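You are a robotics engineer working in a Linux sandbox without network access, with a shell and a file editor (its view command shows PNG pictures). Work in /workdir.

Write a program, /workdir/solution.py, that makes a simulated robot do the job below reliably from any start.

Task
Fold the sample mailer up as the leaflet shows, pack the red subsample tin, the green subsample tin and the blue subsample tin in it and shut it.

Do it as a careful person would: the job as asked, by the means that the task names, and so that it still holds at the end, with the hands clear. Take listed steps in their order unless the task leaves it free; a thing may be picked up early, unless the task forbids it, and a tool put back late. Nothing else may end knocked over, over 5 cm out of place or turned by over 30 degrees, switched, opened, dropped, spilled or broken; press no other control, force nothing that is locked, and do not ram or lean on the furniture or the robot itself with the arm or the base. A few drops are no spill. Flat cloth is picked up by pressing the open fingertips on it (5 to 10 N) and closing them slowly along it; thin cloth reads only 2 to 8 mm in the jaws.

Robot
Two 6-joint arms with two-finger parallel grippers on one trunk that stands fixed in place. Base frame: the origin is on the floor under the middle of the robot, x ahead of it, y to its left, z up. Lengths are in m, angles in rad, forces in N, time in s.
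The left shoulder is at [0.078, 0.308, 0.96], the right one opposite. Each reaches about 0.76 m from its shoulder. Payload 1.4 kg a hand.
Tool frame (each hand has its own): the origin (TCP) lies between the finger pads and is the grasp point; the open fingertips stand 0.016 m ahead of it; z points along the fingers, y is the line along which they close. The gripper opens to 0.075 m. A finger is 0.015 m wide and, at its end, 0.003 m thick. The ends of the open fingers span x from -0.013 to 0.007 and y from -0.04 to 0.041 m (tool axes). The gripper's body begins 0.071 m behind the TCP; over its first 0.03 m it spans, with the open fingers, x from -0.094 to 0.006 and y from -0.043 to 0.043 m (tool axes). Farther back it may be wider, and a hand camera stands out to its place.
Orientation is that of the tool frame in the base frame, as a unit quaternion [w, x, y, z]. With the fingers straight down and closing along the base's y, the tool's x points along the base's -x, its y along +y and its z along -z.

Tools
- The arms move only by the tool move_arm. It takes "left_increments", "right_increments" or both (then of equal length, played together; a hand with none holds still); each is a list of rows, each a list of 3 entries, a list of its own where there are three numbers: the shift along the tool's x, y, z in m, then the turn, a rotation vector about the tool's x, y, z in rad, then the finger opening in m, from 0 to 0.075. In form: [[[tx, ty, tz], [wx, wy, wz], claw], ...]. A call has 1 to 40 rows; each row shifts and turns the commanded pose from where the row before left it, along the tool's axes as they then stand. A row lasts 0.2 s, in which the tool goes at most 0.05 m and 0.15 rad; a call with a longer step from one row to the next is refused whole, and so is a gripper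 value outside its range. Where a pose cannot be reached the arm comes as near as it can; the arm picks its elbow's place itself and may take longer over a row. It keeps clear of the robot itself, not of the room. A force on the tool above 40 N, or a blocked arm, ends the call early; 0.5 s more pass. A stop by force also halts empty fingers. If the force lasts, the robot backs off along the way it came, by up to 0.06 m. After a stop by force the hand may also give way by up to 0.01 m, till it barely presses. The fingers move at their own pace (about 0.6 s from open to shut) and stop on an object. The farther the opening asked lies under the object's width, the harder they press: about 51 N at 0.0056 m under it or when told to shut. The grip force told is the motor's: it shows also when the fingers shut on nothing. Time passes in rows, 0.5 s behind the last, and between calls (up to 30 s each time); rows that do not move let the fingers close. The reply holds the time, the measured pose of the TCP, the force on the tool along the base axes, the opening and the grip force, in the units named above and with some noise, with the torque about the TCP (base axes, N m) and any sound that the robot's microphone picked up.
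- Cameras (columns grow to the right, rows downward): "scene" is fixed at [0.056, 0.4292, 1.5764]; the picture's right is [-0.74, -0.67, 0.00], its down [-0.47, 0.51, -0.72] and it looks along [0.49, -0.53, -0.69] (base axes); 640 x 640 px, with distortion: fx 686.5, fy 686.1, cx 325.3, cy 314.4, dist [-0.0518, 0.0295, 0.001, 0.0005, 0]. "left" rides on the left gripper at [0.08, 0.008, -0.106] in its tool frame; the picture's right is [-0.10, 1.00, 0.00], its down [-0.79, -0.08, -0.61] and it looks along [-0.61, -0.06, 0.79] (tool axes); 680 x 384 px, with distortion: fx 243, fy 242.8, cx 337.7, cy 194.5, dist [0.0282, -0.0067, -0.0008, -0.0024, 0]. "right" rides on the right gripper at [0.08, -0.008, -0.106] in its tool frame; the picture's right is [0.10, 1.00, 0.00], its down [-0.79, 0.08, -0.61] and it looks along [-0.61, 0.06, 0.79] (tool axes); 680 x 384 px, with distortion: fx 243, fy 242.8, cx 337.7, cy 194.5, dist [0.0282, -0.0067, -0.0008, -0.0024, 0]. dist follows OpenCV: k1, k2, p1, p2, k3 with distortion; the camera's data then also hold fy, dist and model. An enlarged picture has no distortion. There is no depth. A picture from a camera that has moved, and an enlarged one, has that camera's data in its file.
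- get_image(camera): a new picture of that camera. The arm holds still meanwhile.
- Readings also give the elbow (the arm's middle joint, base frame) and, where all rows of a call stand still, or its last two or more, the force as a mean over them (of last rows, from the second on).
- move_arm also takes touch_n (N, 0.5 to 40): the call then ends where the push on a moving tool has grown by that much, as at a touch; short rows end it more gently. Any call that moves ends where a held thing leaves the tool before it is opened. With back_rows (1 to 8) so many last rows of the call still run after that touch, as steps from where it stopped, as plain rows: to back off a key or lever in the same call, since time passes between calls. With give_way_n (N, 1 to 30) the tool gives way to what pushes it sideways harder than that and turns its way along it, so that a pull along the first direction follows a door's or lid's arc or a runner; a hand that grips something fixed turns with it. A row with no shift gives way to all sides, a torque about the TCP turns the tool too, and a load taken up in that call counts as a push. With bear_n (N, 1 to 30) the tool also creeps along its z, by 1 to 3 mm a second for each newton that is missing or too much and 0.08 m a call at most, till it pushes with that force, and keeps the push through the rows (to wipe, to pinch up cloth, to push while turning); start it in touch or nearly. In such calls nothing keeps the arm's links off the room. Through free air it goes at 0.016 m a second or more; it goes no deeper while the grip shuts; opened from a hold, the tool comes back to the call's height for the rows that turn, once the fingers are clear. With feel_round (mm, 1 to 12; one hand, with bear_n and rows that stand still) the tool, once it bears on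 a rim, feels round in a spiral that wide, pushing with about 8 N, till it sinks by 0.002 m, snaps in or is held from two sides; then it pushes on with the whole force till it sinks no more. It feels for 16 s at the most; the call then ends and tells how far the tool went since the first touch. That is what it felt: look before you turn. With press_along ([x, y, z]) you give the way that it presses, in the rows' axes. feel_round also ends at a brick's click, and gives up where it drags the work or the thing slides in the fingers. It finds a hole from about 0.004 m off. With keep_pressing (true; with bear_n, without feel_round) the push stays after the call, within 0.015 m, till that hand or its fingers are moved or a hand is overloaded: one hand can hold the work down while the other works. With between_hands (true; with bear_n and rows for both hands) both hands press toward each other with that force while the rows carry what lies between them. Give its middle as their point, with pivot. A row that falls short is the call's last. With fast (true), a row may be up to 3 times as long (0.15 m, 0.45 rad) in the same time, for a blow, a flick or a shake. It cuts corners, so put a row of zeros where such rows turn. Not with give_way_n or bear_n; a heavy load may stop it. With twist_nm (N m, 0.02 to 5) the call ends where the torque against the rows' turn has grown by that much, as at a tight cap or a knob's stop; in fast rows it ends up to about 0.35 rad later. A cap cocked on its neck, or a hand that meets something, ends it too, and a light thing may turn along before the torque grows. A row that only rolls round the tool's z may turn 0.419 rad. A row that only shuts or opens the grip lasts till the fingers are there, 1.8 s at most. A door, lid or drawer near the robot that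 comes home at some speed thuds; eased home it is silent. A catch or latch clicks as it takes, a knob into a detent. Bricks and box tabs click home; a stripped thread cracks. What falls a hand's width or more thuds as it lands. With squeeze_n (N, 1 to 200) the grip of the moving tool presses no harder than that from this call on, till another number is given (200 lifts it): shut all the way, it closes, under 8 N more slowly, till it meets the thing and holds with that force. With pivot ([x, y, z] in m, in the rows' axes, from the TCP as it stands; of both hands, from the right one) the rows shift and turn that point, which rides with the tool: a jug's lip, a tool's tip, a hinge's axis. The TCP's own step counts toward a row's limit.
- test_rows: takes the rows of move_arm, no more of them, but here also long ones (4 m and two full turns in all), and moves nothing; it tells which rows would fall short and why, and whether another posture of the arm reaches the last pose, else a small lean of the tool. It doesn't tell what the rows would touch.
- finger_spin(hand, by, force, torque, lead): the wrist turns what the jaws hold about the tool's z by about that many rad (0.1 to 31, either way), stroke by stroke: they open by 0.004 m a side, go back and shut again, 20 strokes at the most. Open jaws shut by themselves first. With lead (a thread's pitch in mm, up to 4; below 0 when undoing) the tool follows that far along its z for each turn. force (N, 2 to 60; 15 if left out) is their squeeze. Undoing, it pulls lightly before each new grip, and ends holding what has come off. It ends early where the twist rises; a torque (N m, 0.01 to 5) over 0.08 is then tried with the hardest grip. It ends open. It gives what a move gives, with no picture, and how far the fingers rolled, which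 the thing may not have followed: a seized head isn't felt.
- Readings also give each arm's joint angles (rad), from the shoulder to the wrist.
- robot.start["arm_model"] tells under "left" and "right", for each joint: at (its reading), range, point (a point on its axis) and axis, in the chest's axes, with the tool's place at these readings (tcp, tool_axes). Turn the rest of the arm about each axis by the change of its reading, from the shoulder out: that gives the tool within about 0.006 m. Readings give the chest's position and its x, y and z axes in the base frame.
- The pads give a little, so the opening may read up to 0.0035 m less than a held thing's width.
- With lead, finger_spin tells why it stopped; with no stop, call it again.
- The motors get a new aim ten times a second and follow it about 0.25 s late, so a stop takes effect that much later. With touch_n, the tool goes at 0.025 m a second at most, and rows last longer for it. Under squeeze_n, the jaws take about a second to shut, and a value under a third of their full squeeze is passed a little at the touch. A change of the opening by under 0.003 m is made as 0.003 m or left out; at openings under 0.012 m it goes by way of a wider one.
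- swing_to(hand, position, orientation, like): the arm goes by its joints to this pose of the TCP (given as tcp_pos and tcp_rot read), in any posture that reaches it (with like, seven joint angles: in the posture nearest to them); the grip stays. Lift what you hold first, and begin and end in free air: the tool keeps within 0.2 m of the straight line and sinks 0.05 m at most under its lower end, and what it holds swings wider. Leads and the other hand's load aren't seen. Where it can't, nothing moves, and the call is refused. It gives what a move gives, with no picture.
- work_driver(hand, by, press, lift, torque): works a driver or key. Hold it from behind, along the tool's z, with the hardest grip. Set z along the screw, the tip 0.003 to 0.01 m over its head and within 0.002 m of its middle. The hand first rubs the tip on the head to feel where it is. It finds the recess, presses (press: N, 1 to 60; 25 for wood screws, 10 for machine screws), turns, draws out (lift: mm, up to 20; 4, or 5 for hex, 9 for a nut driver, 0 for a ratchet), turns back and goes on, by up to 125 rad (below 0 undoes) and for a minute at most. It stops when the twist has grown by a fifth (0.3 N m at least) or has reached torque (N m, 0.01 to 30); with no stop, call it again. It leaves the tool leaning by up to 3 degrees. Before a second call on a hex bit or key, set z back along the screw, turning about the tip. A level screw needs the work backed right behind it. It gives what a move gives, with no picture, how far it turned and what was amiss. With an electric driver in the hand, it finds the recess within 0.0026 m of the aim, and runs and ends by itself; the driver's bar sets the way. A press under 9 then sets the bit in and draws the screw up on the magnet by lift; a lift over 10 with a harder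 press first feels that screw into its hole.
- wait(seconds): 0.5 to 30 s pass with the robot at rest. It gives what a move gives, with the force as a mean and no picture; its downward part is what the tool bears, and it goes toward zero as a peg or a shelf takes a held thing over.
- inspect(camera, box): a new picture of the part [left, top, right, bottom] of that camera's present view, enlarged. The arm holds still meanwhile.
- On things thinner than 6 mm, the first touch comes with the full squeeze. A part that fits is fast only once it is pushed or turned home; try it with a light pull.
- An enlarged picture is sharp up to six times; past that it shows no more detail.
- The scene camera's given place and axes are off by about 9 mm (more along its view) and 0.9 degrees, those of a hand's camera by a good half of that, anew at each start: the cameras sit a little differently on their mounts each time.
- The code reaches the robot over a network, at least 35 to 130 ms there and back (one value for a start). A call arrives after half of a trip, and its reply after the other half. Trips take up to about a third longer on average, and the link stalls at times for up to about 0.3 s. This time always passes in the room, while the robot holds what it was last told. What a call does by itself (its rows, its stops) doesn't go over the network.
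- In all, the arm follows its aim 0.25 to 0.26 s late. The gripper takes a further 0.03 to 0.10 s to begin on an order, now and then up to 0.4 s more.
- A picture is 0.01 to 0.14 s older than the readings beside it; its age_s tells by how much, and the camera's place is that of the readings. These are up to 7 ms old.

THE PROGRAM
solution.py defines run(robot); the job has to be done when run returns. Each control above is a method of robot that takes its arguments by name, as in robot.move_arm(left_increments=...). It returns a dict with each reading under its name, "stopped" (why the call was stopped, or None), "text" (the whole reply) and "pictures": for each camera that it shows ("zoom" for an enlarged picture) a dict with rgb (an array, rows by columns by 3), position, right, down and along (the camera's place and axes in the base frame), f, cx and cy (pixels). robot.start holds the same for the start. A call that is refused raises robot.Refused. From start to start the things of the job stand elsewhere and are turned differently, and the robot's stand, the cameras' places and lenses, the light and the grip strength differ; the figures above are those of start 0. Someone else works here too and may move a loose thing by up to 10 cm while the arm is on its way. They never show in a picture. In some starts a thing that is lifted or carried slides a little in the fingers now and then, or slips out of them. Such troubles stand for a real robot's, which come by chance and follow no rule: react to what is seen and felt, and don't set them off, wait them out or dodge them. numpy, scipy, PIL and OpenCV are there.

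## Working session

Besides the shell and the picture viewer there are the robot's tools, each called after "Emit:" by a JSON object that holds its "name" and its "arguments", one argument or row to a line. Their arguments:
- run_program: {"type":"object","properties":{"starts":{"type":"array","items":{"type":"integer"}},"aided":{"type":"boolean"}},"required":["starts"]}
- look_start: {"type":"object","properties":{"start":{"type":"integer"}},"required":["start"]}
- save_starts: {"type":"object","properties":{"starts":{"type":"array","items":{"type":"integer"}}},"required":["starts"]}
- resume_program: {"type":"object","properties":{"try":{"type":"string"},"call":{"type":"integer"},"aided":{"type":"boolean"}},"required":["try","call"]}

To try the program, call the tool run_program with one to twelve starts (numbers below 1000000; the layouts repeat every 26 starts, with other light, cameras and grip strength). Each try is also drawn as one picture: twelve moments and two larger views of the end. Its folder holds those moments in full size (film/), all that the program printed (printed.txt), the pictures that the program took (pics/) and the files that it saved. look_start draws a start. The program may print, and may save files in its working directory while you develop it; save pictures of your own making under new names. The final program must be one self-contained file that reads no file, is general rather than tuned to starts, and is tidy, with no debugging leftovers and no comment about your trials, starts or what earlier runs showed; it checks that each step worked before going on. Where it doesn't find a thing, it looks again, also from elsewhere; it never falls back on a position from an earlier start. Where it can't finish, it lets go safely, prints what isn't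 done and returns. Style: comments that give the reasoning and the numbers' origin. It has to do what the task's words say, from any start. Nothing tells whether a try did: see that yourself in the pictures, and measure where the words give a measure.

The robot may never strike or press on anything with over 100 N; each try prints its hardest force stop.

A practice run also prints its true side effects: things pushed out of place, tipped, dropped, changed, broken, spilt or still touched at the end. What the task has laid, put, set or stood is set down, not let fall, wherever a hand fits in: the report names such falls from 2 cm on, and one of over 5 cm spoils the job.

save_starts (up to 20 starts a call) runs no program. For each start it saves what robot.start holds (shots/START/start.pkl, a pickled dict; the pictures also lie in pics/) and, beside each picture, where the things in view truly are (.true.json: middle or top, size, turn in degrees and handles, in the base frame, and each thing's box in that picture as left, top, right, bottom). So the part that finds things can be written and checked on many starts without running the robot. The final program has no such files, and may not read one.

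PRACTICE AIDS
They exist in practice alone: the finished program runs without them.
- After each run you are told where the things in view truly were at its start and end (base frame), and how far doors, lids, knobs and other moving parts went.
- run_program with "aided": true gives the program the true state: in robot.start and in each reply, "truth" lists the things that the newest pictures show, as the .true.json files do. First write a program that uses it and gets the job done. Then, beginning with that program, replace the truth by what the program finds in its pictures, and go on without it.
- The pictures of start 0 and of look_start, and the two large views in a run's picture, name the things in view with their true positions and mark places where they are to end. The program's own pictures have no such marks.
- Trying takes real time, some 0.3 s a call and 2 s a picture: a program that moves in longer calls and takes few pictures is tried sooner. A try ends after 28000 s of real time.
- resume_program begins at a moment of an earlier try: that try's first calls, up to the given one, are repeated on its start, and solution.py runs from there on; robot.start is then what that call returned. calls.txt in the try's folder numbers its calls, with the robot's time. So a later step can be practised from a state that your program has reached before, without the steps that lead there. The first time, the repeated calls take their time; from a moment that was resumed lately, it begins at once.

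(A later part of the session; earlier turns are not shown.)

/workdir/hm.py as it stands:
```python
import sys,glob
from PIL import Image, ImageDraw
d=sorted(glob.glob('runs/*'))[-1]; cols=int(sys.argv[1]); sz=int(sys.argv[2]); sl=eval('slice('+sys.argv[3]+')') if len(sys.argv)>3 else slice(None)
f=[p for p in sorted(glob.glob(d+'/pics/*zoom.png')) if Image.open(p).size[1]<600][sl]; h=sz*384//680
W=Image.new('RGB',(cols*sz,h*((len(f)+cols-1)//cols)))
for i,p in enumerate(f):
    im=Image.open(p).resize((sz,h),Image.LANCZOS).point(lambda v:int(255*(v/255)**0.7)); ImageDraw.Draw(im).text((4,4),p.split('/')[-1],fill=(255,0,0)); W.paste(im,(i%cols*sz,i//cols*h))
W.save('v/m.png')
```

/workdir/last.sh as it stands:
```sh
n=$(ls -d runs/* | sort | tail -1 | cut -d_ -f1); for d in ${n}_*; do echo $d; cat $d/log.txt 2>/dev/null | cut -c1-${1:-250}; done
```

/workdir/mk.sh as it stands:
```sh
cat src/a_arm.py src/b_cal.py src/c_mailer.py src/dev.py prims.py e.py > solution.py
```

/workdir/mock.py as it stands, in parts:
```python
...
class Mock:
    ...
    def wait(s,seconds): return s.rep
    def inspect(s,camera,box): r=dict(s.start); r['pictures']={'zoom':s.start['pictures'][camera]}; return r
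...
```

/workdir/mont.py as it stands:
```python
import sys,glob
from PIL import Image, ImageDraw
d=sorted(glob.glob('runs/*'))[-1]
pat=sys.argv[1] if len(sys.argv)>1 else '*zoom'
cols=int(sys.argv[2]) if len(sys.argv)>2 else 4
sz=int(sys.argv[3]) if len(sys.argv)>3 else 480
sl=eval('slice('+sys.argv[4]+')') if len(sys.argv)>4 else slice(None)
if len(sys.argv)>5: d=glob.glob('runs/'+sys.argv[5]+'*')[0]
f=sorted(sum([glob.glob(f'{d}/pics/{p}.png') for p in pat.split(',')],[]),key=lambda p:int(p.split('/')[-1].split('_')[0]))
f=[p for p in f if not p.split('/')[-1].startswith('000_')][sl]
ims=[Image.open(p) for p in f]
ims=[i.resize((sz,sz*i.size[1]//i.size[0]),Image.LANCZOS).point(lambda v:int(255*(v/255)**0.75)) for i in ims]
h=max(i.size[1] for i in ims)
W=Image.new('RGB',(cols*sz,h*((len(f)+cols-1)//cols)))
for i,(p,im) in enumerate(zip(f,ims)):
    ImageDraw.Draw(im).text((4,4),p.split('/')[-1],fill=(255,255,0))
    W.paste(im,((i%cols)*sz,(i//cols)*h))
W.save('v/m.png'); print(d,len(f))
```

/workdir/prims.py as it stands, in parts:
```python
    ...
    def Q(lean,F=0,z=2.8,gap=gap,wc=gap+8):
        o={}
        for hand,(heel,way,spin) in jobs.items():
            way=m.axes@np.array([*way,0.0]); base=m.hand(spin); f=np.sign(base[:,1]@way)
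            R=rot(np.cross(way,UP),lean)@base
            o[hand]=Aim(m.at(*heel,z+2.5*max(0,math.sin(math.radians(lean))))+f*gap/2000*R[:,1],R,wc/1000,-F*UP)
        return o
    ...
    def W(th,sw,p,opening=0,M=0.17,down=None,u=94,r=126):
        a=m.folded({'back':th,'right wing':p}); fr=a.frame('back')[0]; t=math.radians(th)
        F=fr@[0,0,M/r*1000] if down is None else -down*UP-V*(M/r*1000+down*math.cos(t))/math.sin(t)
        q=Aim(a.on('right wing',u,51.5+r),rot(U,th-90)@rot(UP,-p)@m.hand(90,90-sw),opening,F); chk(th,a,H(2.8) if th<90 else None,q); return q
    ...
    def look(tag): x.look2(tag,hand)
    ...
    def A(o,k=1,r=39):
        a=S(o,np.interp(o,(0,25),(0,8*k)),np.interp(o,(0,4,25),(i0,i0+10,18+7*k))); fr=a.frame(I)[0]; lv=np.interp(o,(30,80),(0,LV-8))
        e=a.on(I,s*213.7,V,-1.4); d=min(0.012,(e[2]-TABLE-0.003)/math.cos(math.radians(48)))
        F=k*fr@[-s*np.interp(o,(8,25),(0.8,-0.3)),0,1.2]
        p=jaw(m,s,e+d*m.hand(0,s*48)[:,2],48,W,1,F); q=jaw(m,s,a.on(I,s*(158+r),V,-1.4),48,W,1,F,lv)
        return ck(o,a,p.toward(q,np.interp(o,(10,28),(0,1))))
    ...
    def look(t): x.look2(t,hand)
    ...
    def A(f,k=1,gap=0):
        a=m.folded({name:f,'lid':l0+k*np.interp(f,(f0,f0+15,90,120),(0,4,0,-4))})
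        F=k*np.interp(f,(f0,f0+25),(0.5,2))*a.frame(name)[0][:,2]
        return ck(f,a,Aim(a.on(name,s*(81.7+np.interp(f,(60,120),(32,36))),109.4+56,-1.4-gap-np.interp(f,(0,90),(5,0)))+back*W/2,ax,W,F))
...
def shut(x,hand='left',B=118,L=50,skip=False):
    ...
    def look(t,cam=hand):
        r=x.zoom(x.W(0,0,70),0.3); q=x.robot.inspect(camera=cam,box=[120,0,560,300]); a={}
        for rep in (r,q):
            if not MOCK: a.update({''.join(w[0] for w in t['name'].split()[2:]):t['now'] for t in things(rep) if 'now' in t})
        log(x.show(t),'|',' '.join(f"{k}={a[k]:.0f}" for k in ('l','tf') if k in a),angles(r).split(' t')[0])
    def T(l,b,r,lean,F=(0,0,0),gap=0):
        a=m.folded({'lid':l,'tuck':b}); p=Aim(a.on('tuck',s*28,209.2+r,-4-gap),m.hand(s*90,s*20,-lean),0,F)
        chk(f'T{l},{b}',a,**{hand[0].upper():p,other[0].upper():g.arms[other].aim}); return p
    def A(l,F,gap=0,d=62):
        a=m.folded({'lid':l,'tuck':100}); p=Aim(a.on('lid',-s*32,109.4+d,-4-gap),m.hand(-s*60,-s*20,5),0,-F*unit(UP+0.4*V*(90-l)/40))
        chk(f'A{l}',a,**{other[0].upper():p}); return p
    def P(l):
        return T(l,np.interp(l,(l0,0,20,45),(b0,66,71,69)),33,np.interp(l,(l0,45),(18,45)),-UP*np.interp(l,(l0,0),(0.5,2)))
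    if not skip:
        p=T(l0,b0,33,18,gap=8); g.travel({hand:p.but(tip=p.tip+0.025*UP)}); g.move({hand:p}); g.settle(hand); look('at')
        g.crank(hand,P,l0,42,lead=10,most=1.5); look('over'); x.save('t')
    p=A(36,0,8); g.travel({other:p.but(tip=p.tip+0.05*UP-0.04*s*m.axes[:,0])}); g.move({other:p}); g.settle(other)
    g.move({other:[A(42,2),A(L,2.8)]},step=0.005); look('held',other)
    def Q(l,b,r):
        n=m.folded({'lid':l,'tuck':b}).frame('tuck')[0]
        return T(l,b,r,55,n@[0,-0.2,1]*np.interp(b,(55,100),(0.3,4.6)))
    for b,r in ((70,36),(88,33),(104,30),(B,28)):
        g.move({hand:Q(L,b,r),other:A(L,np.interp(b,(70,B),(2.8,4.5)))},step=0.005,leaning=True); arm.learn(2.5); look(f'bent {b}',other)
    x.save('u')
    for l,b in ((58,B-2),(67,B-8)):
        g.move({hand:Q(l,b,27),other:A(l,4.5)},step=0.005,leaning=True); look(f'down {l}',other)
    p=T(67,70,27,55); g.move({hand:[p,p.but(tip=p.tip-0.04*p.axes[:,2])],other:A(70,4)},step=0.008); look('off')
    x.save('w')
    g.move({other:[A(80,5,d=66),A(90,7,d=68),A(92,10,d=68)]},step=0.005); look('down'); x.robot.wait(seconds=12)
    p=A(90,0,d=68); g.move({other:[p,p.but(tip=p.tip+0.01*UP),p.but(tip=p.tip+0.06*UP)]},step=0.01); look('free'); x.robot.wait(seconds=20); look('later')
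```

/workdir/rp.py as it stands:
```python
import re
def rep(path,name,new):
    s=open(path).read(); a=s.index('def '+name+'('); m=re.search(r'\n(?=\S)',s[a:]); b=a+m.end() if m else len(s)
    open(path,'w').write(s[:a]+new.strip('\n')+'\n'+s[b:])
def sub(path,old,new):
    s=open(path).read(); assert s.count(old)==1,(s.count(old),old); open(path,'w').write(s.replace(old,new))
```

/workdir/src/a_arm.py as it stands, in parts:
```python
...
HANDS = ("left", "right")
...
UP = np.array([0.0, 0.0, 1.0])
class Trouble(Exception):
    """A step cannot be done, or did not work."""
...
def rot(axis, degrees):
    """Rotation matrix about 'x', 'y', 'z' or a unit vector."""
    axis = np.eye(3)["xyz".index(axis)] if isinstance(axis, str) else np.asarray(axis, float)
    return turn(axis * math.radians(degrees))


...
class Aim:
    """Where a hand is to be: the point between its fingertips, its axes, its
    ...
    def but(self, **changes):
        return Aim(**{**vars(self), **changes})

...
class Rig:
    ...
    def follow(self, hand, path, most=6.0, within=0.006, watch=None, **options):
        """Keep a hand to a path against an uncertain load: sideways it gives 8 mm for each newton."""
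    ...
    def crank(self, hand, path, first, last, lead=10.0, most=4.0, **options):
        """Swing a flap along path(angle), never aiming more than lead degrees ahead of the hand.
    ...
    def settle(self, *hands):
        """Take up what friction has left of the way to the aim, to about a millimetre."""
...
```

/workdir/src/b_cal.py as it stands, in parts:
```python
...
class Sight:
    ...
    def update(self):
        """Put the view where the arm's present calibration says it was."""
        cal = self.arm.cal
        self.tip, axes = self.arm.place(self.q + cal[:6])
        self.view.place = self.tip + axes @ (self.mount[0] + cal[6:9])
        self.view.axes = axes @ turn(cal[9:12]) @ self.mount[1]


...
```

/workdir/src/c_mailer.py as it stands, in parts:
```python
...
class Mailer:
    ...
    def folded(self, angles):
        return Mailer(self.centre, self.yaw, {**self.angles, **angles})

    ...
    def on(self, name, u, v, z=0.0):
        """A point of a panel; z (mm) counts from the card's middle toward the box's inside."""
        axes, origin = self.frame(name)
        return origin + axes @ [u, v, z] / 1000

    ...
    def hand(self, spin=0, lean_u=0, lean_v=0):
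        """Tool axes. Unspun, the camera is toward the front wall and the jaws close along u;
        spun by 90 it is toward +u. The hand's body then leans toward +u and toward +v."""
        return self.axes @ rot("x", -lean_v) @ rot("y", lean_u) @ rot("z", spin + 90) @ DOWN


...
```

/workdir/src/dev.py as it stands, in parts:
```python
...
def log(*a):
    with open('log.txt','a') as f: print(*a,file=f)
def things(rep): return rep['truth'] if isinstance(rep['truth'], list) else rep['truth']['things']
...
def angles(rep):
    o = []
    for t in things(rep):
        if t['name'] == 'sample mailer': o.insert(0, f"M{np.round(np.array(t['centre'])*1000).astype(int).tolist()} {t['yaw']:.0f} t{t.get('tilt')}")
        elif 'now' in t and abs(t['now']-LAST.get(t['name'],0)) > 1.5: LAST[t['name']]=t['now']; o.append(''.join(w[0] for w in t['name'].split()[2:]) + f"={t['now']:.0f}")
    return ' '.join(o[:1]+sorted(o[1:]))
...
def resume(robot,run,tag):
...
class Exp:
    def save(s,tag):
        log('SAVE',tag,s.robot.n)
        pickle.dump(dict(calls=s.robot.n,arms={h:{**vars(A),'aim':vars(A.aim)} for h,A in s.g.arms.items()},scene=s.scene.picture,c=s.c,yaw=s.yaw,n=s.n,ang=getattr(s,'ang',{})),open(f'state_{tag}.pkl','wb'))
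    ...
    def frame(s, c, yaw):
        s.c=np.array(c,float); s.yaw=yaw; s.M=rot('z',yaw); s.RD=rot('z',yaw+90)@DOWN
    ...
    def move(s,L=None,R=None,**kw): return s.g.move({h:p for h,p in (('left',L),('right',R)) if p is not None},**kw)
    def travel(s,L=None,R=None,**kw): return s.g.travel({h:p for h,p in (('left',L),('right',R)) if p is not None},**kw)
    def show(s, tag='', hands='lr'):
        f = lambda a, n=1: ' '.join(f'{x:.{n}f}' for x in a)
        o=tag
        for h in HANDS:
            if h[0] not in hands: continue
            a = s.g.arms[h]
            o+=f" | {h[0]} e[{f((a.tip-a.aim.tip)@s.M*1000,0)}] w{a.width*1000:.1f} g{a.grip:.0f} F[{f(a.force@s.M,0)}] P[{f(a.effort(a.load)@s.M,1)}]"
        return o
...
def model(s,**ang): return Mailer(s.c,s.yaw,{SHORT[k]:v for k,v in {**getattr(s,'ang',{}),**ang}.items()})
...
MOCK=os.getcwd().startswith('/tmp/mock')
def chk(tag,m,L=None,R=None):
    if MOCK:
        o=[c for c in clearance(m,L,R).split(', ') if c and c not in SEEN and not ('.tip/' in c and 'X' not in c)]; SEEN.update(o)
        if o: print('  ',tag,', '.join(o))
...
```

View /workdir/v/m.png

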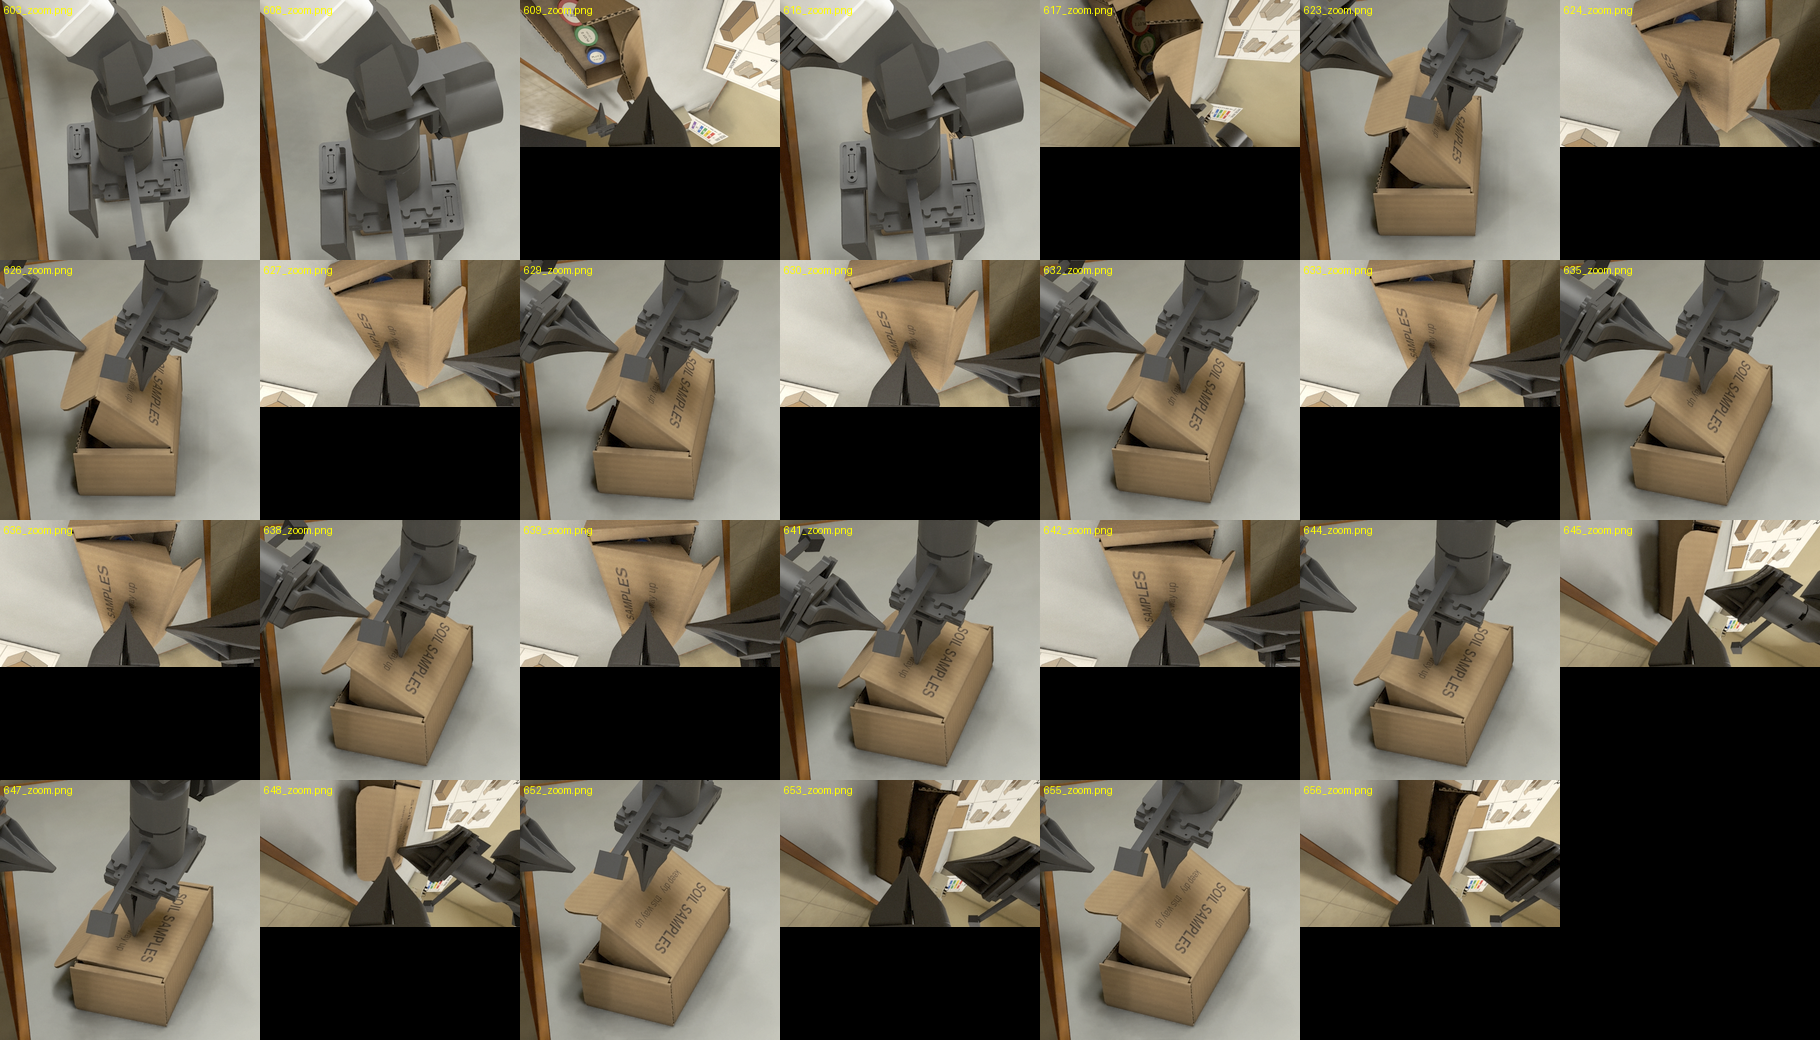

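```bash
cd /workdir && python3 - <<'EOF'
from rp import *
sub('prims.py',"a.on('tuck',s*28,209.2+r,-4-gap),m.hand(s*90,s*20,-lean)","a.on('tuck',s*4,209.2+r,-4-gap),m.hand(s*90,s*28,-lean)")
sub('prims.py',"def A(l,F,gap=0,d=62):","def A(l,F,gap=0,d=55):")
sub('prims.py',"a.on('lid',-s*32,109.4+d,-4-gap),m.hand(-s*60,-s*20,5)","a.on('lid',-s*4,109.4+d,-4-gap),m.hand(-s*45,-s*25,10)")
sub('prims.py',"g.crank(hand,P,l0,42,lead=10,most=1.5)","g.crank(hand,P,l0,L+3,lead=10,most=1.5)")
sub('prims.py',"p=A(36,0,8); g.travel({other:p.but(tip=p.tip+0.05*UP-0.04*s*m.axes[:,0])})","p=A(L,0,8); g.travel({other:p.but(tip=p.tip+0.03*UP-0.07*s*m.axes[:,0]+0.02*V)})")
sub('prims.py',"g.move({other:[A(42,2),A(L,2.8)]},step=0.005)","g.move({other:[A(L,0.5)]},step=0.005)")
sub('prims.py',"np.interp(b,(70,B),(2.8,4.5))","np.interp(b,(70,B),(1,4.5))")
sub('prims.py',"for b,r in ((70,36),(88,33),(104,30),(B,28)):","for b,r in ((80,34),(94,33),(106,32),(B,31)):")
sub('prims.py',"Q(l,b,27)","Q(l,b,29)")
sub('prims.py',"n@[0,-0.2,1]*np.interp(b,(55,100),(0.3,4.6))","n@[0,0,1]*np.interp(b,(55,100),(0.3,4.4))")
sub('prims.py',"A(80,5,d=66),A(90,7,d=68),A(92,10,d=68)","A(80,6,d=60),A(90,9,d=62),A(92,12,d=62)")
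sub('prims.py',"p=A(90,0,d=68)","p=A(90,0,d=62)")
sub('prims.py',"look(f'bent {b}',other)\n","look(f'bent {b}',other)\n    if not MOCK and seen['tf']<102: raise Trouble('tuck')\n")
sub('prims.py',"in a),angles(r).split(' t')[0])\n    def T(","in a),angles(r).split(' t')[0]); seen.update(a)\n    seen={}\n    def T(")
EOF
sh mk.sh; python3 mock.py 15
```

```text
15 ok 22 32
```

Emit:
{"name": "resume_program", "arguments": {
  "try": "089_start15",
  "call": 530,
  "aided": true
}}

```text
start 15: the program crashed; ended at 746 s after 33 calls; force stops 0; side effects: mailer lid is still touched; picture: runs/093_start15/film.png
truly, at the start (base frame, m): sample mailer middle [0.427, -0.042, 0.741], turned -97.0 degrees; subsample tin middle [0.498, 0.216, 0.749], turned -120.0 degrees; sample mailer inside top [0.431, -0.042, 0.743], turned -97.0 degrees; subsample tin middle [0.609, 0.157, 0.749], turned -179.0 degrees; subsample tin middle [0.563, -0.313, 0.749], turned -100.0 degrees; sample mailer left front ear middle [0.361, 0.079, 0.741], turned to -0.0 degrees (shut 90.0, open 0.0); sample mailer left inner wall middle [0.448, 0.144, 0.741], turned to -0.0 degrees (shut 90.0, open 0.0); sample mailer left wall top middle [0.445, 0.112, 0.741], turned to -0.0 degrees (shut 90.0, open 0.0); sample mailer left outer wall middle [0.441, 0.08, 0.741], turned to -0.0 degrees (shut 90.0, open 0.0); sample mailer right front ear middle [0.336, -0.144, 0.741], turned to -0.0 degrees (shut 90.0, open 0.0); sample mailer front wall middle [0.347, -0.032, 0.741], turned to 0.0 degrees (shut 90.0, open 0.0); sample mailer right outer wall middle [0.413, -0.163, 0.741], turned to -0.0 degrees (shut 90.0, open 0.0); sample mailer left back ear middle [0.518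, 0.061, 0.741], turned to 0.0 degrees (shut 90.0, open 0.0); sample mailer right wall top middle [0.409, -0.195, 0.741], turned to -0.0 degrees (shut 90.0, open 0.0); sample mailer right inner wall middle [0.406, -0.227, 0.741], turned to -0.0 degrees (shut 90.0, open 0.0); sample mailer right back ear middle [0.493, -0.162, 0.741], turned to 0.0 degrees (shut 90.0, open 0.0)
truly, at the end (base frame, m): sample mailer middle [0.455, -0.052, 0.741], turned -105.0 degrees; subsample tin middle [0.467, -0.005, 0.752], turned 147.0 degrees; sample mailer inside top [0.459, -0.053, 0.743], turned -105.0 degrees; subsample tin middle [0.458, -0.048, 0.752], turned 83.0 degrees; subsample tin middle [0.441, -0.1, 0.752], turned -24.0 degrees; sample mailer tuck flap middle [0.399, -0.037, 0.837], turned to 59.1 degrees (shut 90.0, open 0.0); sample mailer lid middle [0.462, -0.053, 0.824], turned to 58.8 degrees (shut 90.0, open 0.0); sample mailer right lid wing middle [0.432, -0.126, 0.807], turned to 100.4 degrees (shut 90.0, open 0.0); sample mailer front wall middle [0.406, -0.039, 0.77], turned to 90.6 degrees (shut 90.0, open 0.0); sample mailer back wall middle [0.505, -0.065, 0.771], turned to 91.3 degrees (shut 90.0, open 0.0); sample mailer right wall top middle [0.433, -0.139, 0.8], turned to 83.3 degrees (shut 90.0, open 0.0); sample mailer left lid wing middle [0.472, 0.027, 0.806], turned to 95.2 degrees (shut 90.0, open 0.0); sample mailer right inner wall middle [0.434, -0.135, 0.772], turned to 95.9 degrees (shut 90.0, open 0.0); sample mailer left wall top middle [0.478, 0.036, 0.8], turned to 81.5 degrees (shut 90.0, open 0.0); sample mailer right outer wall middle [0.432, -0.142, 0.771], turned to 89.6 degrees (shut 90.0, open 0.0); sample mailer right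 front ear middle [0.405, -0.132, 0.769], turned to 89.4 degrees (shut 90.0, open 0.0)
truly, parts that move: sample mailer left front ear turns from 90 (shut) to 0 (open) degrees: -0 at the start, -0 to 89.5 on the way, 89.5 at the end; sample mailer left inner wall turns from 90 (shut) to 0 (open) degrees: -0 at the start, -0 to 97.7 on the way, 97.7 at the end; sample mailer left wall top turns from 90 (shut) to 0 (open) degrees: -0 at the start, -0 to 81.5 on the way, 81.5 at the end; sample mailer left outer wall turns from 90 (shut) to 0 (open) degrees: -0 at the start, -0 to -0 on the way, -0 at the end; sample mailer right front ear turns from 90 (shut) to 0 (open) degrees: -0 at the start, -0 to 89.5 on the way, 89.4 at the end; sample mailer front wall turns from 90 (shut) to 0 (open) degrees: 0 at the start, 0 to 91 on the way, 90.6 at the end; sample mailer right outer wall turns from 90 (shut) to 0 (open) degrees: -0 at the start, -0 to 89.6 on the way, 89.6 at the end; sample mailer left back ear turns from 90 (shut) to 0 (open) degrees: 0 at the start, 0 to 89.4 on the way, 89.4 at the end
Traceback (most recent call last):
  File "solution.py", line 1143, in run
    x=resume(robot,'089','s2'); shut(x,'left'); x.save('v')
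                                ~~~~^^^^^^^^^^
  File "solution.py", line 1134, in shut
    if not MOCK and seen['tf']<102: raise Trouble('tuck')
                                    ^^^^^^^^^^^^^^^^^^^^^
<run_path>.Trouble: tuck
```

```bash
cd /workdir && sh last.sh; python3 mont.py '*zoom' 7 260 -21,None
```

```text
runs/093_start15
at | l e[1 1 7] w0.0 g41 F[-6 -8 -4] P[0.0 0.0 0.0] | r e[1 2 -0] w75.0 g0 F[1 -4 0] P[0.0 0.0 0.0] | l=-14 tf=53 M[438, -45, 741] -97
over | l e[-3 -5 -6] w0.0 g40 F[-0 -0 5] P[0.7 0.9 -3.1] | r e[0 3 0] w75.0 g0 F[2 -4 0] P[0.0 0.0 0.0] | l=48 tf=73 M[440, -45, 741] -97
SAVE t 544
held | l e[-3 -6 -7] w0.0 g40 F[-1 -0 4] P[0.7 0.9 -3.1] | r e[-0 -1 1] w0.0 g42 F[-5 11 1] P[0.0 -0.2 -0.5] | l=50 tf=72 M[440, -45, 741] -97
bent 80 | l e[-5 -7 -12] w0.0 g40 F[-0 -1 5] P[0.7 2.8 -2.7] | r e[1 -3 -1] w0.0 g41 F[-2 8 4] P[0.0 -0.6 -1.6] | l=53 tf=76 M[441, -45, 741] -98
bent 94 | l e[-7 1 -4] w0.0 g41 F[-4 -6 4] P[0.9 5.1 -3.2] | r e[-0 1 -2] w0.0 g42 F[-1 3 1] P[-0.0 -1.0 -2.6] | l=55 tf=77 M[449, -46, 741] -101
bent 106 | l e[-3 2 3] w0.0 g40 F[-4 -7 3] P[2.3 5.1 -1.8] | r e[1 2 -2] w0.0 g42 F[2 1 4] P[0.0 -1.3 -3.4] | l=57 tf=71 M[451, -49, 741] -103
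bent 118 | l e[1 6 10] w0.0 g40 F[-3 -5 1] P[2.1 5.5 -1.4] | r e[3 3 -3] w0.0 g42 F[2 -3 2] P[-0.0 -1.7 -4.2] | l=59 tf=60 M[455, -52, 741] -105
runs/093_start15 15
```

View /workdir/v/m.png

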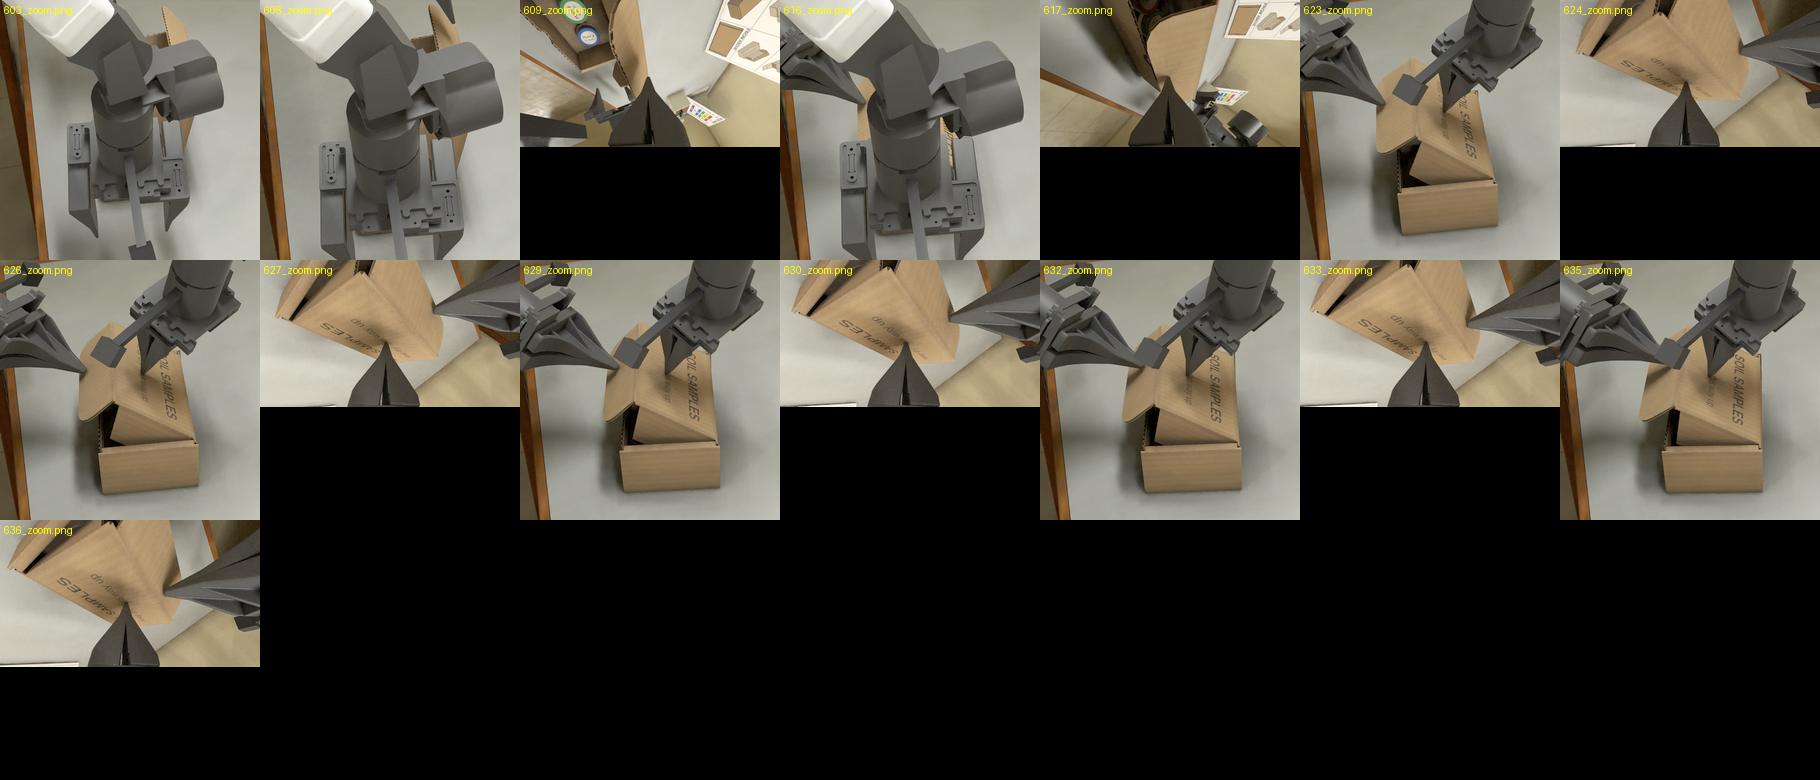

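```bash
cd /workdir && cat > s1.py <<'EOF'
from rp import *
rep('prims.py','shut','''
def shut(x,hand,B=125,r=29,U=15,lat=20,skip=False):
    g=x.g; arm=g.arms[hand]; s=arm.side; other=HANDS[s<0]; m=x.model(); l0=m.angles['lid']; b0=m.angles['tuck']; now={'l':4,'tf':B}
    def look(t,least=0):
        q=x.robot.inspect(camera=other,box=[200,0,480,230]); a={} if MOCK else {''.join(w[0] for w in t['name'].split()[2:]):t['now'] for t in things(q) if 'now' in t}
        log(x.show(t,hand[0]),'|',' '.join(f"{k}={a[k]:.0f}" for k in ('l','tf') if k in a),angles(q).split(' t')[0]); now.update(a)
        if now['tf']<least: raise Trouble('tuck')
    def axes(th): return rot(m.axes[:,0],th)@m.hand(s*90,s*lat)
    def K(l,b,th,w=None,F=0,gap=0):
        a=m.folded({'lid':l,'tuck':b}); ax=axes(th); back=ax[:,1]*np.sign(ax[:,1]@m.axes[:,1]); p=a.on('tuck',s*U,209.2+r,-1.4-gap)
        if w is None: n=a.frame('lid')[0][:,2]; w=(a.on('lid',0,200,-1.4)-p)@n/(back@n)
        q=Aim(p+back*w/2,ax,w,-F*UP); chk(f'K{l}',a,**{hand[0].upper():q,other[0].upper():g.arms[other].aim}); return q
    def A(b):
        return K(np.interp(b,(b0,70,90,105,125),(l0,-5,-1,1,4)),b,np.interp(b,(b0,90),(14,3)),0.046,np.interp(b,(b0,100),(0.3,3.8)))
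    if not skip:
        p=K(l0,b0,14,0.046,0,8); g.travel({hand:p.but(tip=p.tip+0.02*UP)}); g.move({hand:p}); g.settle(hand); look('at')
        for bs in ((65,80),(90,100),(108,116),(B,)):
            g.follow(hand,[A(b) for b in bs],most=2.5,within=0.003,step=0.006); look(f'bent {bs[-1]}')
        x.save('t'); look('t',110)
    g.move({hand:K(7,B,0,F=3)},step=0.004,hold=1); look('closed',108)
    for ls in ((14,20),(27,34),(42,50),(57,62),(68,)):
        g.move({hand:[K(l,B-max(0,l-57)*1.2,max(0,l-27),F=2) for l in ls]},step=0.005); look(str(ls[-1]),100)
    x.save('u')
    def D(l,th,w,F,d=70):
        a=m.folded({'lid':l}); ax=axes(th); back=ax[:,1]*np.sign(ax[:,1]@m.axes[:,1])
        return Aim(a.on('lid',s*U,109.4+d,-1.4)-back*w/2,ax,w,-F*UP)
    g.move({hand:[D(70,25,0.039,2),D(72,12,0.045,2),D(74,5,0.048,2)]},step=0.006); look('up')
    g.move({hand:[D(80,5,0.048,3),D(90,5,0.048,5),D(92,5,0.048,8)]},step=0.005); look('down'); x.robot.wait(seconds=12)
    p=D(90,5,0.048,0); g.move({hand:[p,p.but(tip=p.tip+0.01*UP),p.but(tip=p.tip+0.06*UP)]},step=0.01); look('free'); x.robot.wait(seconds=20); look('later')
''')
EOF
python3 s1.py; cat > e.py <<'EOF'
def run(robot):
    x=resume(robot,'089','s2'); x.move(L=x.T(-200,-20,130,-90,-22,0,75)); x.travel(L=Aim(x.W(-175,-10,150),rot(UP,6)@x.model().hand(-90,-68),0.075)); x.save('s3'); shut(x,'right'); x.save('v')
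EOF
sh mk.sh; python3 mock.py 15
```

```text
   K-7.5 R.tip/tuck X2
   K-3.0 R.tip/tuck X1
   K2.65 R.tip/tuck X0
   K7 R.tip/lid X12, R.tip/tuck X19
   K14 R.tip/lid X16, R.tip/tuck X22
   K20 R.tip/lid X20, R.tip/tuck X24
   K27 R.tip/lid X25, R.tip/tuck X26
   K62 R.tip/tuck X27
   K68 R.tip/lid X24
15 ok 35 42
```

Emit:
{"name": "resume_program", "arguments": {
  "try": "089_start15",
  "call": 530,
  "aided": true
}}

```text
start 15: the program crashed; ended at 750 s after 33 calls; force stops 0; side effects: mailer lid is still touched; mailer flap is still touched; picture: runs/094_start15/film.png
truly, at the start (base frame, m): sample mailer middle [0.427, -0.042, 0.741], turned -97.0 degrees; subsample tin middle [0.498, 0.216, 0.749], turned -120.0 degrees; sample mailer inside top [0.431, -0.042, 0.743], turned -97.0 degrees; subsample tin middle [0.609, 0.157, 0.749], turned -179.0 degrees; subsample tin middle [0.563, -0.313, 0.749], turned -100.0 degrees; sample mailer left front ear middle [0.361, 0.079, 0.741], turned to -0.0 degrees (shut 90.0, open 0.0); sample mailer left inner wall middle [0.448, 0.144, 0.741], turned to -0.0 degrees (shut 90.0, open 0.0); sample mailer left wall top middle [0.445, 0.112, 0.741], turned to -0.0 degrees (shut 90.0, open 0.0); sample mailer left outer wall middle [0.441, 0.08, 0.741], turned to -0.0 degrees (shut 90.0, open 0.0); sample mailer right front ear middle [0.336, -0.144, 0.741], turned to -0.0 degrees (shut 90.0, open 0.0); sample mailer front wall middle [0.347, -0.032, 0.741], turned to 0.0 degrees (shut 90.0, open 0.0); sample mailer right outer wall middle [0.413, -0.163, 0.741], turned to -0.0 degrees (shut 90.0, open 0.0); sample mailer left back ear middle [0.518, 0.061, 0.741], turned to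 0.0 degrees (shut 90.0, open 0.0); sample mailer right wall top middle [0.409, -0.195, 0.741], turned to -0.0 degrees (shut 90.0, open 0.0); sample mailer right inner wall middle [0.406, -0.227, 0.741], turned to -0.0 degrees (shut 90.0, open 0.0); sample mailer right back ear middle [0.493, -0.162, 0.741], turned to 0.0 degrees (shut 90.0, open 0.0)
truly, at the end (base frame, m): sample mailer middle [0.445, -0.04, 0.741], turned -92.0 degrees; subsample tin middle [0.446, 0.006, 0.752], turned 159.0 degrees; sample mailer inside top [0.449, -0.04, 0.743], turned -92.0 degrees; subsample tin middle [0.445, -0.036, 0.752], turned 95.0 degrees; subsample tin middle [0.44, -0.087, 0.752], turned -13.0 degrees; sample mailer tuck flap middle [0.51, -0.043, 0.915], turned to 53.1 degrees (shut 90.0, open 0.0); sample mailer lid middle [0.51, -0.043, 0.847], turned to -18.6 degrees (shut 90.0, open 0.0); sample mailer right lid wing middle [0.487, -0.12, 0.854], turned to 100.6 degrees (shut 90.0, open 0.0); sample mailer left lid wing middle [0.493, 0.038, 0.854], turned to 95.1 degrees (shut 90.0, open 0.0); sample mailer right wall top middle [0.441, -0.13, 0.8], turned to 83.3 degrees (shut 90.0, open 0.0); sample mailer left wall top middle [0.448, 0.05, 0.8], turned to 81.5 degrees (shut 90.0, open 0.0); sample mailer back wall middle [0.495, -0.042, 0.771], turned to 91.0 degrees (shut 90.0, open 0.0); sample mailer right back ear middle [0.469, -0.131, 0.769], turned to 89.5 degrees (shut 90.0, open 0.0); sample mailer right inner wall middle [0.441, -0.126, 0.772], turned to 95.9 degrees (shut 90.0, open 0.0); sample mailer left outer wall middle [0.448, 0.054, 0.771], turned to 89.6 degrees (shut 90.0, open 0.0); sample mailer right outer wall middle [0.441, -0.133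, 0.771], turned to 89.6 degrees (shut 90.0, open 0.0)
truly, parts that move: sample mailer left front ear turns from 90 (shut) to 0 (open) degrees: -0 at the start, -0 to 89.5 on the way, 89.5 at the end; sample mailer left inner wall turns from 90 (shut) to 0 (open) degrees: -0 at the start, -0 to 97.7 on the way, 97.7 at the end; sample mailer left wall top turns from 90 (shut) to 0 (open) degrees: -0 at the start, -0 to 81.5 on the way, 81.5 at the end; sample mailer left outer wall turns from 90 (shut) to 0 (open) degrees: -0 at the start, -0 to 89.6 on the way, 89.6 at the end; sample mailer right front ear turns from 90 (shut) to 0 (open) degrees: -0 at the start, -0 to 89.5 on the way, 89.5 at the end; sample mailer front wall turns from 90 (shut) to 0 (open) degrees: 0 at the start, 0 to 0 on the way, 0 at the end; sample mailer right outer wall turns from 90 (shut) to 0 (open) degrees: -0 at the start, -0 to 89.6 on the way, 89.6 at the end; sample mailer left back ear turns from 90 (shut) to 0 (open) degrees: 0 at the start, 0 to 89.4 on the way, 89.4 at the end
Traceback (most recent call last):
  File "solution.py", line 1137, in run
    x=resume(robot,'089','s2'); x.move(L=x.T(-200,-20,130,-90,-22,0,75)); x.travel(L=Aim(x.W(-175,-10,150),rot(UP,6)@x.model().hand(-90,-68),0.075)); x.save('s3'); shut(x,'right'); x.save('v')
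                                                                                                                                                                    ~~~~^^^^^^^^^^^
  File "solution.py", line 1125, in shut
    x.save('t'); look('t',110)
                 ~~~~^^^^^^^^^
  File "solution.py", line 1113, in look
    if now['tf']<least: raise Trouble('tuck')
                        ^^^^^^^^^^^^^^^^^^^^^
<run_path>.Trouble: tuck
```

```bash
cd /workdir && sh last.sh; python3 hm.py 4 380
```

```text
runs/094_start15
SAVE s3 532
at | r e[-3 -1 -2] w46.0 g0 F[2 -4 -0] P[0.0 0.0 0.0] | l=-19 tf=45 M[445, -40, 741] -92
bent 80 | r e[1 1 -3] w46.1 g1 F[5 -8 -1] P[1.4 -2.0 -2.8] | l=-13 tf=55 M[445, -40, 741] -92
bent 100 | r e[-0 8 3] w46.1 g1 F[-3 9 5] P[-1.3 1.9 -2.9] | l=-11 tf=55 M[445, -40, 741] -92
bent 116 | r e[0 12 8] w46.1 g2 F[-2 8 7] P[-1.1 2.2 -4.1] | l=-12 tf=53 M[445, -40, 741] -92
bent 125 | r e[-2 19 10] w46.3 g2 F[2 -1 9] P[-1.4 2.0 -4.4] | l=-18 tf=53 M[445, -40, 741] -92
SAVE t 562
t | r e[-2 19 10] w46.3 g2 F[2 -1 9] P[-1.4 2.0 -4.4] | l=-19 tf=53 M[445, -40, 741] -92
```

View /workdir/v/m.png

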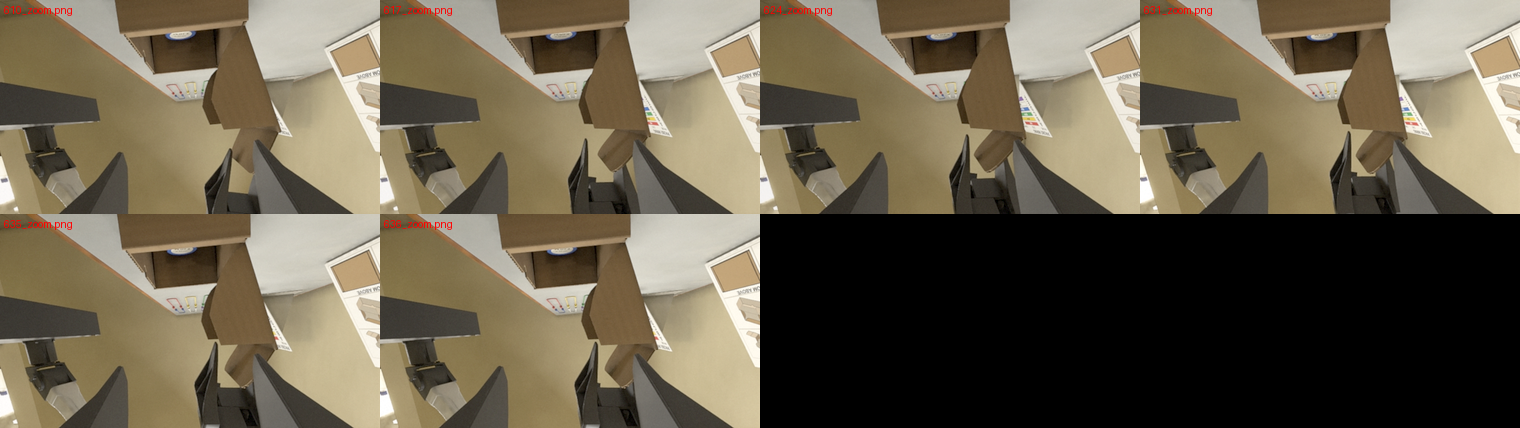

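```bash
cd /workdir && python3 - <<'EOF'
from rp import *
sub('prims.py',"p=K(l0,b0,14,0.046,0,8); g.travel({hand:p.but(tip=p.tip+0.02*UP)}); g.move({hand:p});","p=K(l0,b0,14,0.046,0,8); q=p.but(tip=p.tip+0.025*UP); g.travel({hand:q.but(tip=q.tip+s*0.15*m.axes[:,0]-0.02*m.axes[:,1])}); g.move({hand:[q,p]});")
sub('prims.py',"look(f'bent {bs[-1]}')\n        x.save('t')","look(f'bent {bs[-1]}',bs[-1]-20)\n        x.save('t')")
EOF
cat > e.py <<'EOF'
def run(robot):
    x=resume(robot,'094','s3')
    try: shut(x,'right')
    except Trouble as e: log(e)
    x.save('v')
EOF
sh mk.sh; python3 mock.py 15 | tail -1
```

```text
15 ok 33 39
```

Emit:
{"name": "resume_program", "arguments": {
  "try": "094_start15",
  "call": 532,
  "aided": true
}}

```text
start 15: the program ran to its end; ended at 801 s after 52 calls; force stops 0; side effects: none; picture: runs/095_start15/film.png
truly, at the start (base frame, m): sample mailer middle [0.427, -0.042, 0.741], turned -97.0 degrees; subsample tin middle [0.498, 0.216, 0.749], turned -120.0 degrees; sample mailer inside top [0.431, -0.042, 0.743], turned -97.0 degrees; subsample tin middle [0.609, 0.157, 0.749], turned -179.0 degrees; subsample tin middle [0.563, -0.313, 0.749], turned -100.0 degrees; sample mailer left front ear middle [0.361, 0.079, 0.741], turned to -0.0 degrees (shut 90.0, open 0.0); sample mailer left inner wall middle [0.448, 0.144, 0.741], turned to -0.0 degrees (shut 90.0, open 0.0); sample mailer left wall top middle [0.445, 0.112, 0.741], turned to -0.0 degrees (shut 90.0, open 0.0); sample mailer left outer wall middle [0.441, 0.08, 0.741], turned to -0.0 degrees (shut 90.0, open 0.0); sample mailer right front ear middle [0.336, -0.144, 0.741], turned to -0.0 degrees (shut 90.0, open 0.0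); sample mailer front wall middle [0.347, -0.032, 0.741], turned to 0.0 degrees (shut 90.0, open 0.0); sample mailer right outer wall middle [0.413, -0.163, 0.741], turned to -0.0 degrees (shut 90.0, open 0.0); sample mailer left back ear middle [0.518, 0.061, 0.741], turned to 0.0 degrees (shut 90.0, open 0.0); sample mailer right wall top middle [0.409, -0.195, 0.741], turned to -0.0 degrees (shut 90.0, open 0.0); sample mailer right inner wall middle [0.406, -0.227, 0.741], turned to -0.0 degrees (shut 90.0, open 0.0); sample mailer right back ear middle [0.493, -0.162, 0.741], turned to 0.0 degrees (shut 90.0, open 0.0)
truly, at the end (base frame, m): sample mailer middle [0.452, -0.047, 0.741], turned -97.0 degrees; subsample tin middle [0.456, 0.0, 0.752], turned 154.0 degrees; sample mailer inside top [0.456, -0.048, 0.743], turned -97.0 degrees; subsample tin middle [0.453, -0.042, 0.752], turned 90.0 degrees; subsample tin middle [0.443, -0.095, 0.752], turned -17.0 degrees; sample mailer tuck flap middle [0.398, -0.04, 0.85], turned to 52.9 degrees (shut 90.0, open 0.0); sample mailer lid middle [0.462, -0.048, 0.829], turned to 53.2 degrees (shut 90.0, open 0.0); sample mailer right lid wing middle [0.44, -0.125, 0.812], turned to 100.4 degrees (shut 90.0, open 0.0); sample mailer front wall middle [0.402, -0.041, 0.77], turned to 90.9 degrees (shut 90.0, open 0.0); sample mailer right wall top middle [0.441, -0.137, 0.8], turned to 83.0 degrees (shut 90.0, open 0.0); sample mailer right front ear middle [0.413, -0.133, 0.769], turned to 89.5 degrees (shut 90.0, open 0.0); sample mailer left lid wing middle [0.46, 0.033, 0.812], turned to 95.2 degrees (shut 90.0, open 0.0); sample mailer right inner wall middle [0.441, -0.133, 0.772], turned to 96.2 degrees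 (shut 90.0, open 0.0); sample mailer right outer wall middle [0.44, -0.14, 0.771], turned to 89.6 degrees (shut 90.0, open 0.0); sample mailer left wall top middle [0.464, 0.042, 0.8], turned to 81.4 degrees (shut 90.0, open 0.0); sample mailer back wall middle [0.503, -0.054, 0.771], turned to 91.3 degrees (shut 90.0, open 0.0)
truly, parts that move: sample mailer left front ear turns from 90 (shut) to 0 (open) degrees: -0 at the start, -0 to 89.5 on the way, 89.5 at the end; sample mailer left inner wall turns from 90 (shut) to 0 (open) degrees: -0 at the start, -0 to 97.7 on the way, 97.7 at the end; sample mailer left wall top turns from 90 (shut) to 0 (open) degrees: -0 at the start, -0 to 81.5 on the way, 81.4 at the end; sample mailer left outer wall turns from 90 (shut) to 0 (open) degrees: -0 at the start, -0 to 89.6 on the way, 89.6 at the end; sample mailer right front ear turns from 90 (shut) to 0 (open) degrees: -0 at the start, -0 to 89.5 on the way, 89.5 at the end; sample mailer front wall turns from 90 (shut) to 0 (open) degrees: 0 at the start, 0 to 91.3 on the way, 90.9 at the end; sample mailer right outer wall turns from 90 (shut) to 0 (open) degrees: -0 at the start, -0 to 89.6 on the way, 89.6 at the end; sample mailer left back ear turns from 90 (shut) to 0 (open) degrees: 0 at the start, 0 to 89.5 on the way, 89.5 at the end
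```

```bash
cd /workdir && sh last.sh; python3 hm.py 4 380
```

```text
runs/095_start15
at | r e[-2 -1 -2] w46.0 g0 F[-2 2 -1] P[0.0 0.0 0.0] | l=-14 tf=52 M[438, -45, 741] -97
bent 80 | r e[-2 -7 -3] w46.0 g0 F[1 -4 2] P[1.6 -1.8 -3.1] | l=3 tf=82 M[438, -45, 741] -97
bent 100 | r e[-2 -3 2] w46.1 g0 F[-3 5 6] P[-1.1 2.2 -3.2] | l=3 tf=93 M[438, -45, 741] -97
bent 116 | r e[-1 -5 4] w46.1 g0 F[-3 4 6] P[1.2 -0.1 -6.0] | l=7 tf=107 M[438, -45, 741] -97
bent 125 | r e[-2 -5 4] w46.1 g0 F[1 -5 6] P[-1.1 2.3 -3.5] | l=8 tf=116 M[438, -45, 741] -97
SAVE t 562
t | r e[-2 -5 4] w46.1 g0 F[1 -5 6] P[-1.1 2.3 -3.5] | l=8 tf=116 M[438, -45, 741] -97
closed | r e[-2 -7 3] w25.7 g1 F[-4 7 4] P[0.0 -0.0 -3.0] | l=12 tf=113 M[438, -45, 741] -97
20 | r e[-2 1 9] w26.3 g3 F[-3 6 6] P[0.0 -0.0 -2.0] | l=18 tf=112 M[438, -45, 741] -97
34 | r e[-2 -4 7] w27.6 g2 F[-3 5 5] P[0.0 0.0 -2.0] | l=32 tf=113 M[438, -45, 741] -97
50 | r e[-1 -6 6] w27.6 g4 F[-2 2 5] P[-0.0 0.0 -2.0] | l=48 tf=112 M[440, -45, 741] -97
62 | r e[-1 -2 7] w31.5 g4 F[-3 -0 5] P[-0.0 0.0 -2.0] | l=59 tf=102 M[445, -46, 741] -97
68 | r e[-4 8 15] w31.6 g6 F[-0 -1 10] P[0.0 0.0 -2.0] | l=59 tf=103 M[451, -45, 741] -95
SAVE u 575
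up | r e[-4 13 3] w48.5 g0 F[2 -4 2] P[0.0 -0.0 -2.0] | l=73 tf=66 M[455, -46, 741] -97
down | r e[-2 7 7] w48.4 g0 F[0 -1 16] P[0.0 0.0 -8.0] | l=86 tf=46 M[453, -47, 741] -97
free | r e[4 4 -0] w48.4 g0 F[-1 -0 -2] P[0.0 0.0 0.0] | l=53 tf=53 M[452, -47, 741] -97
later | r e[4 4 -0] w48.4 g0 F[-1 -0 -2] P[0.0 0.0 0.0] | l=53 tf=53 M[452, -47, 741] -97
SAVE v 584
```

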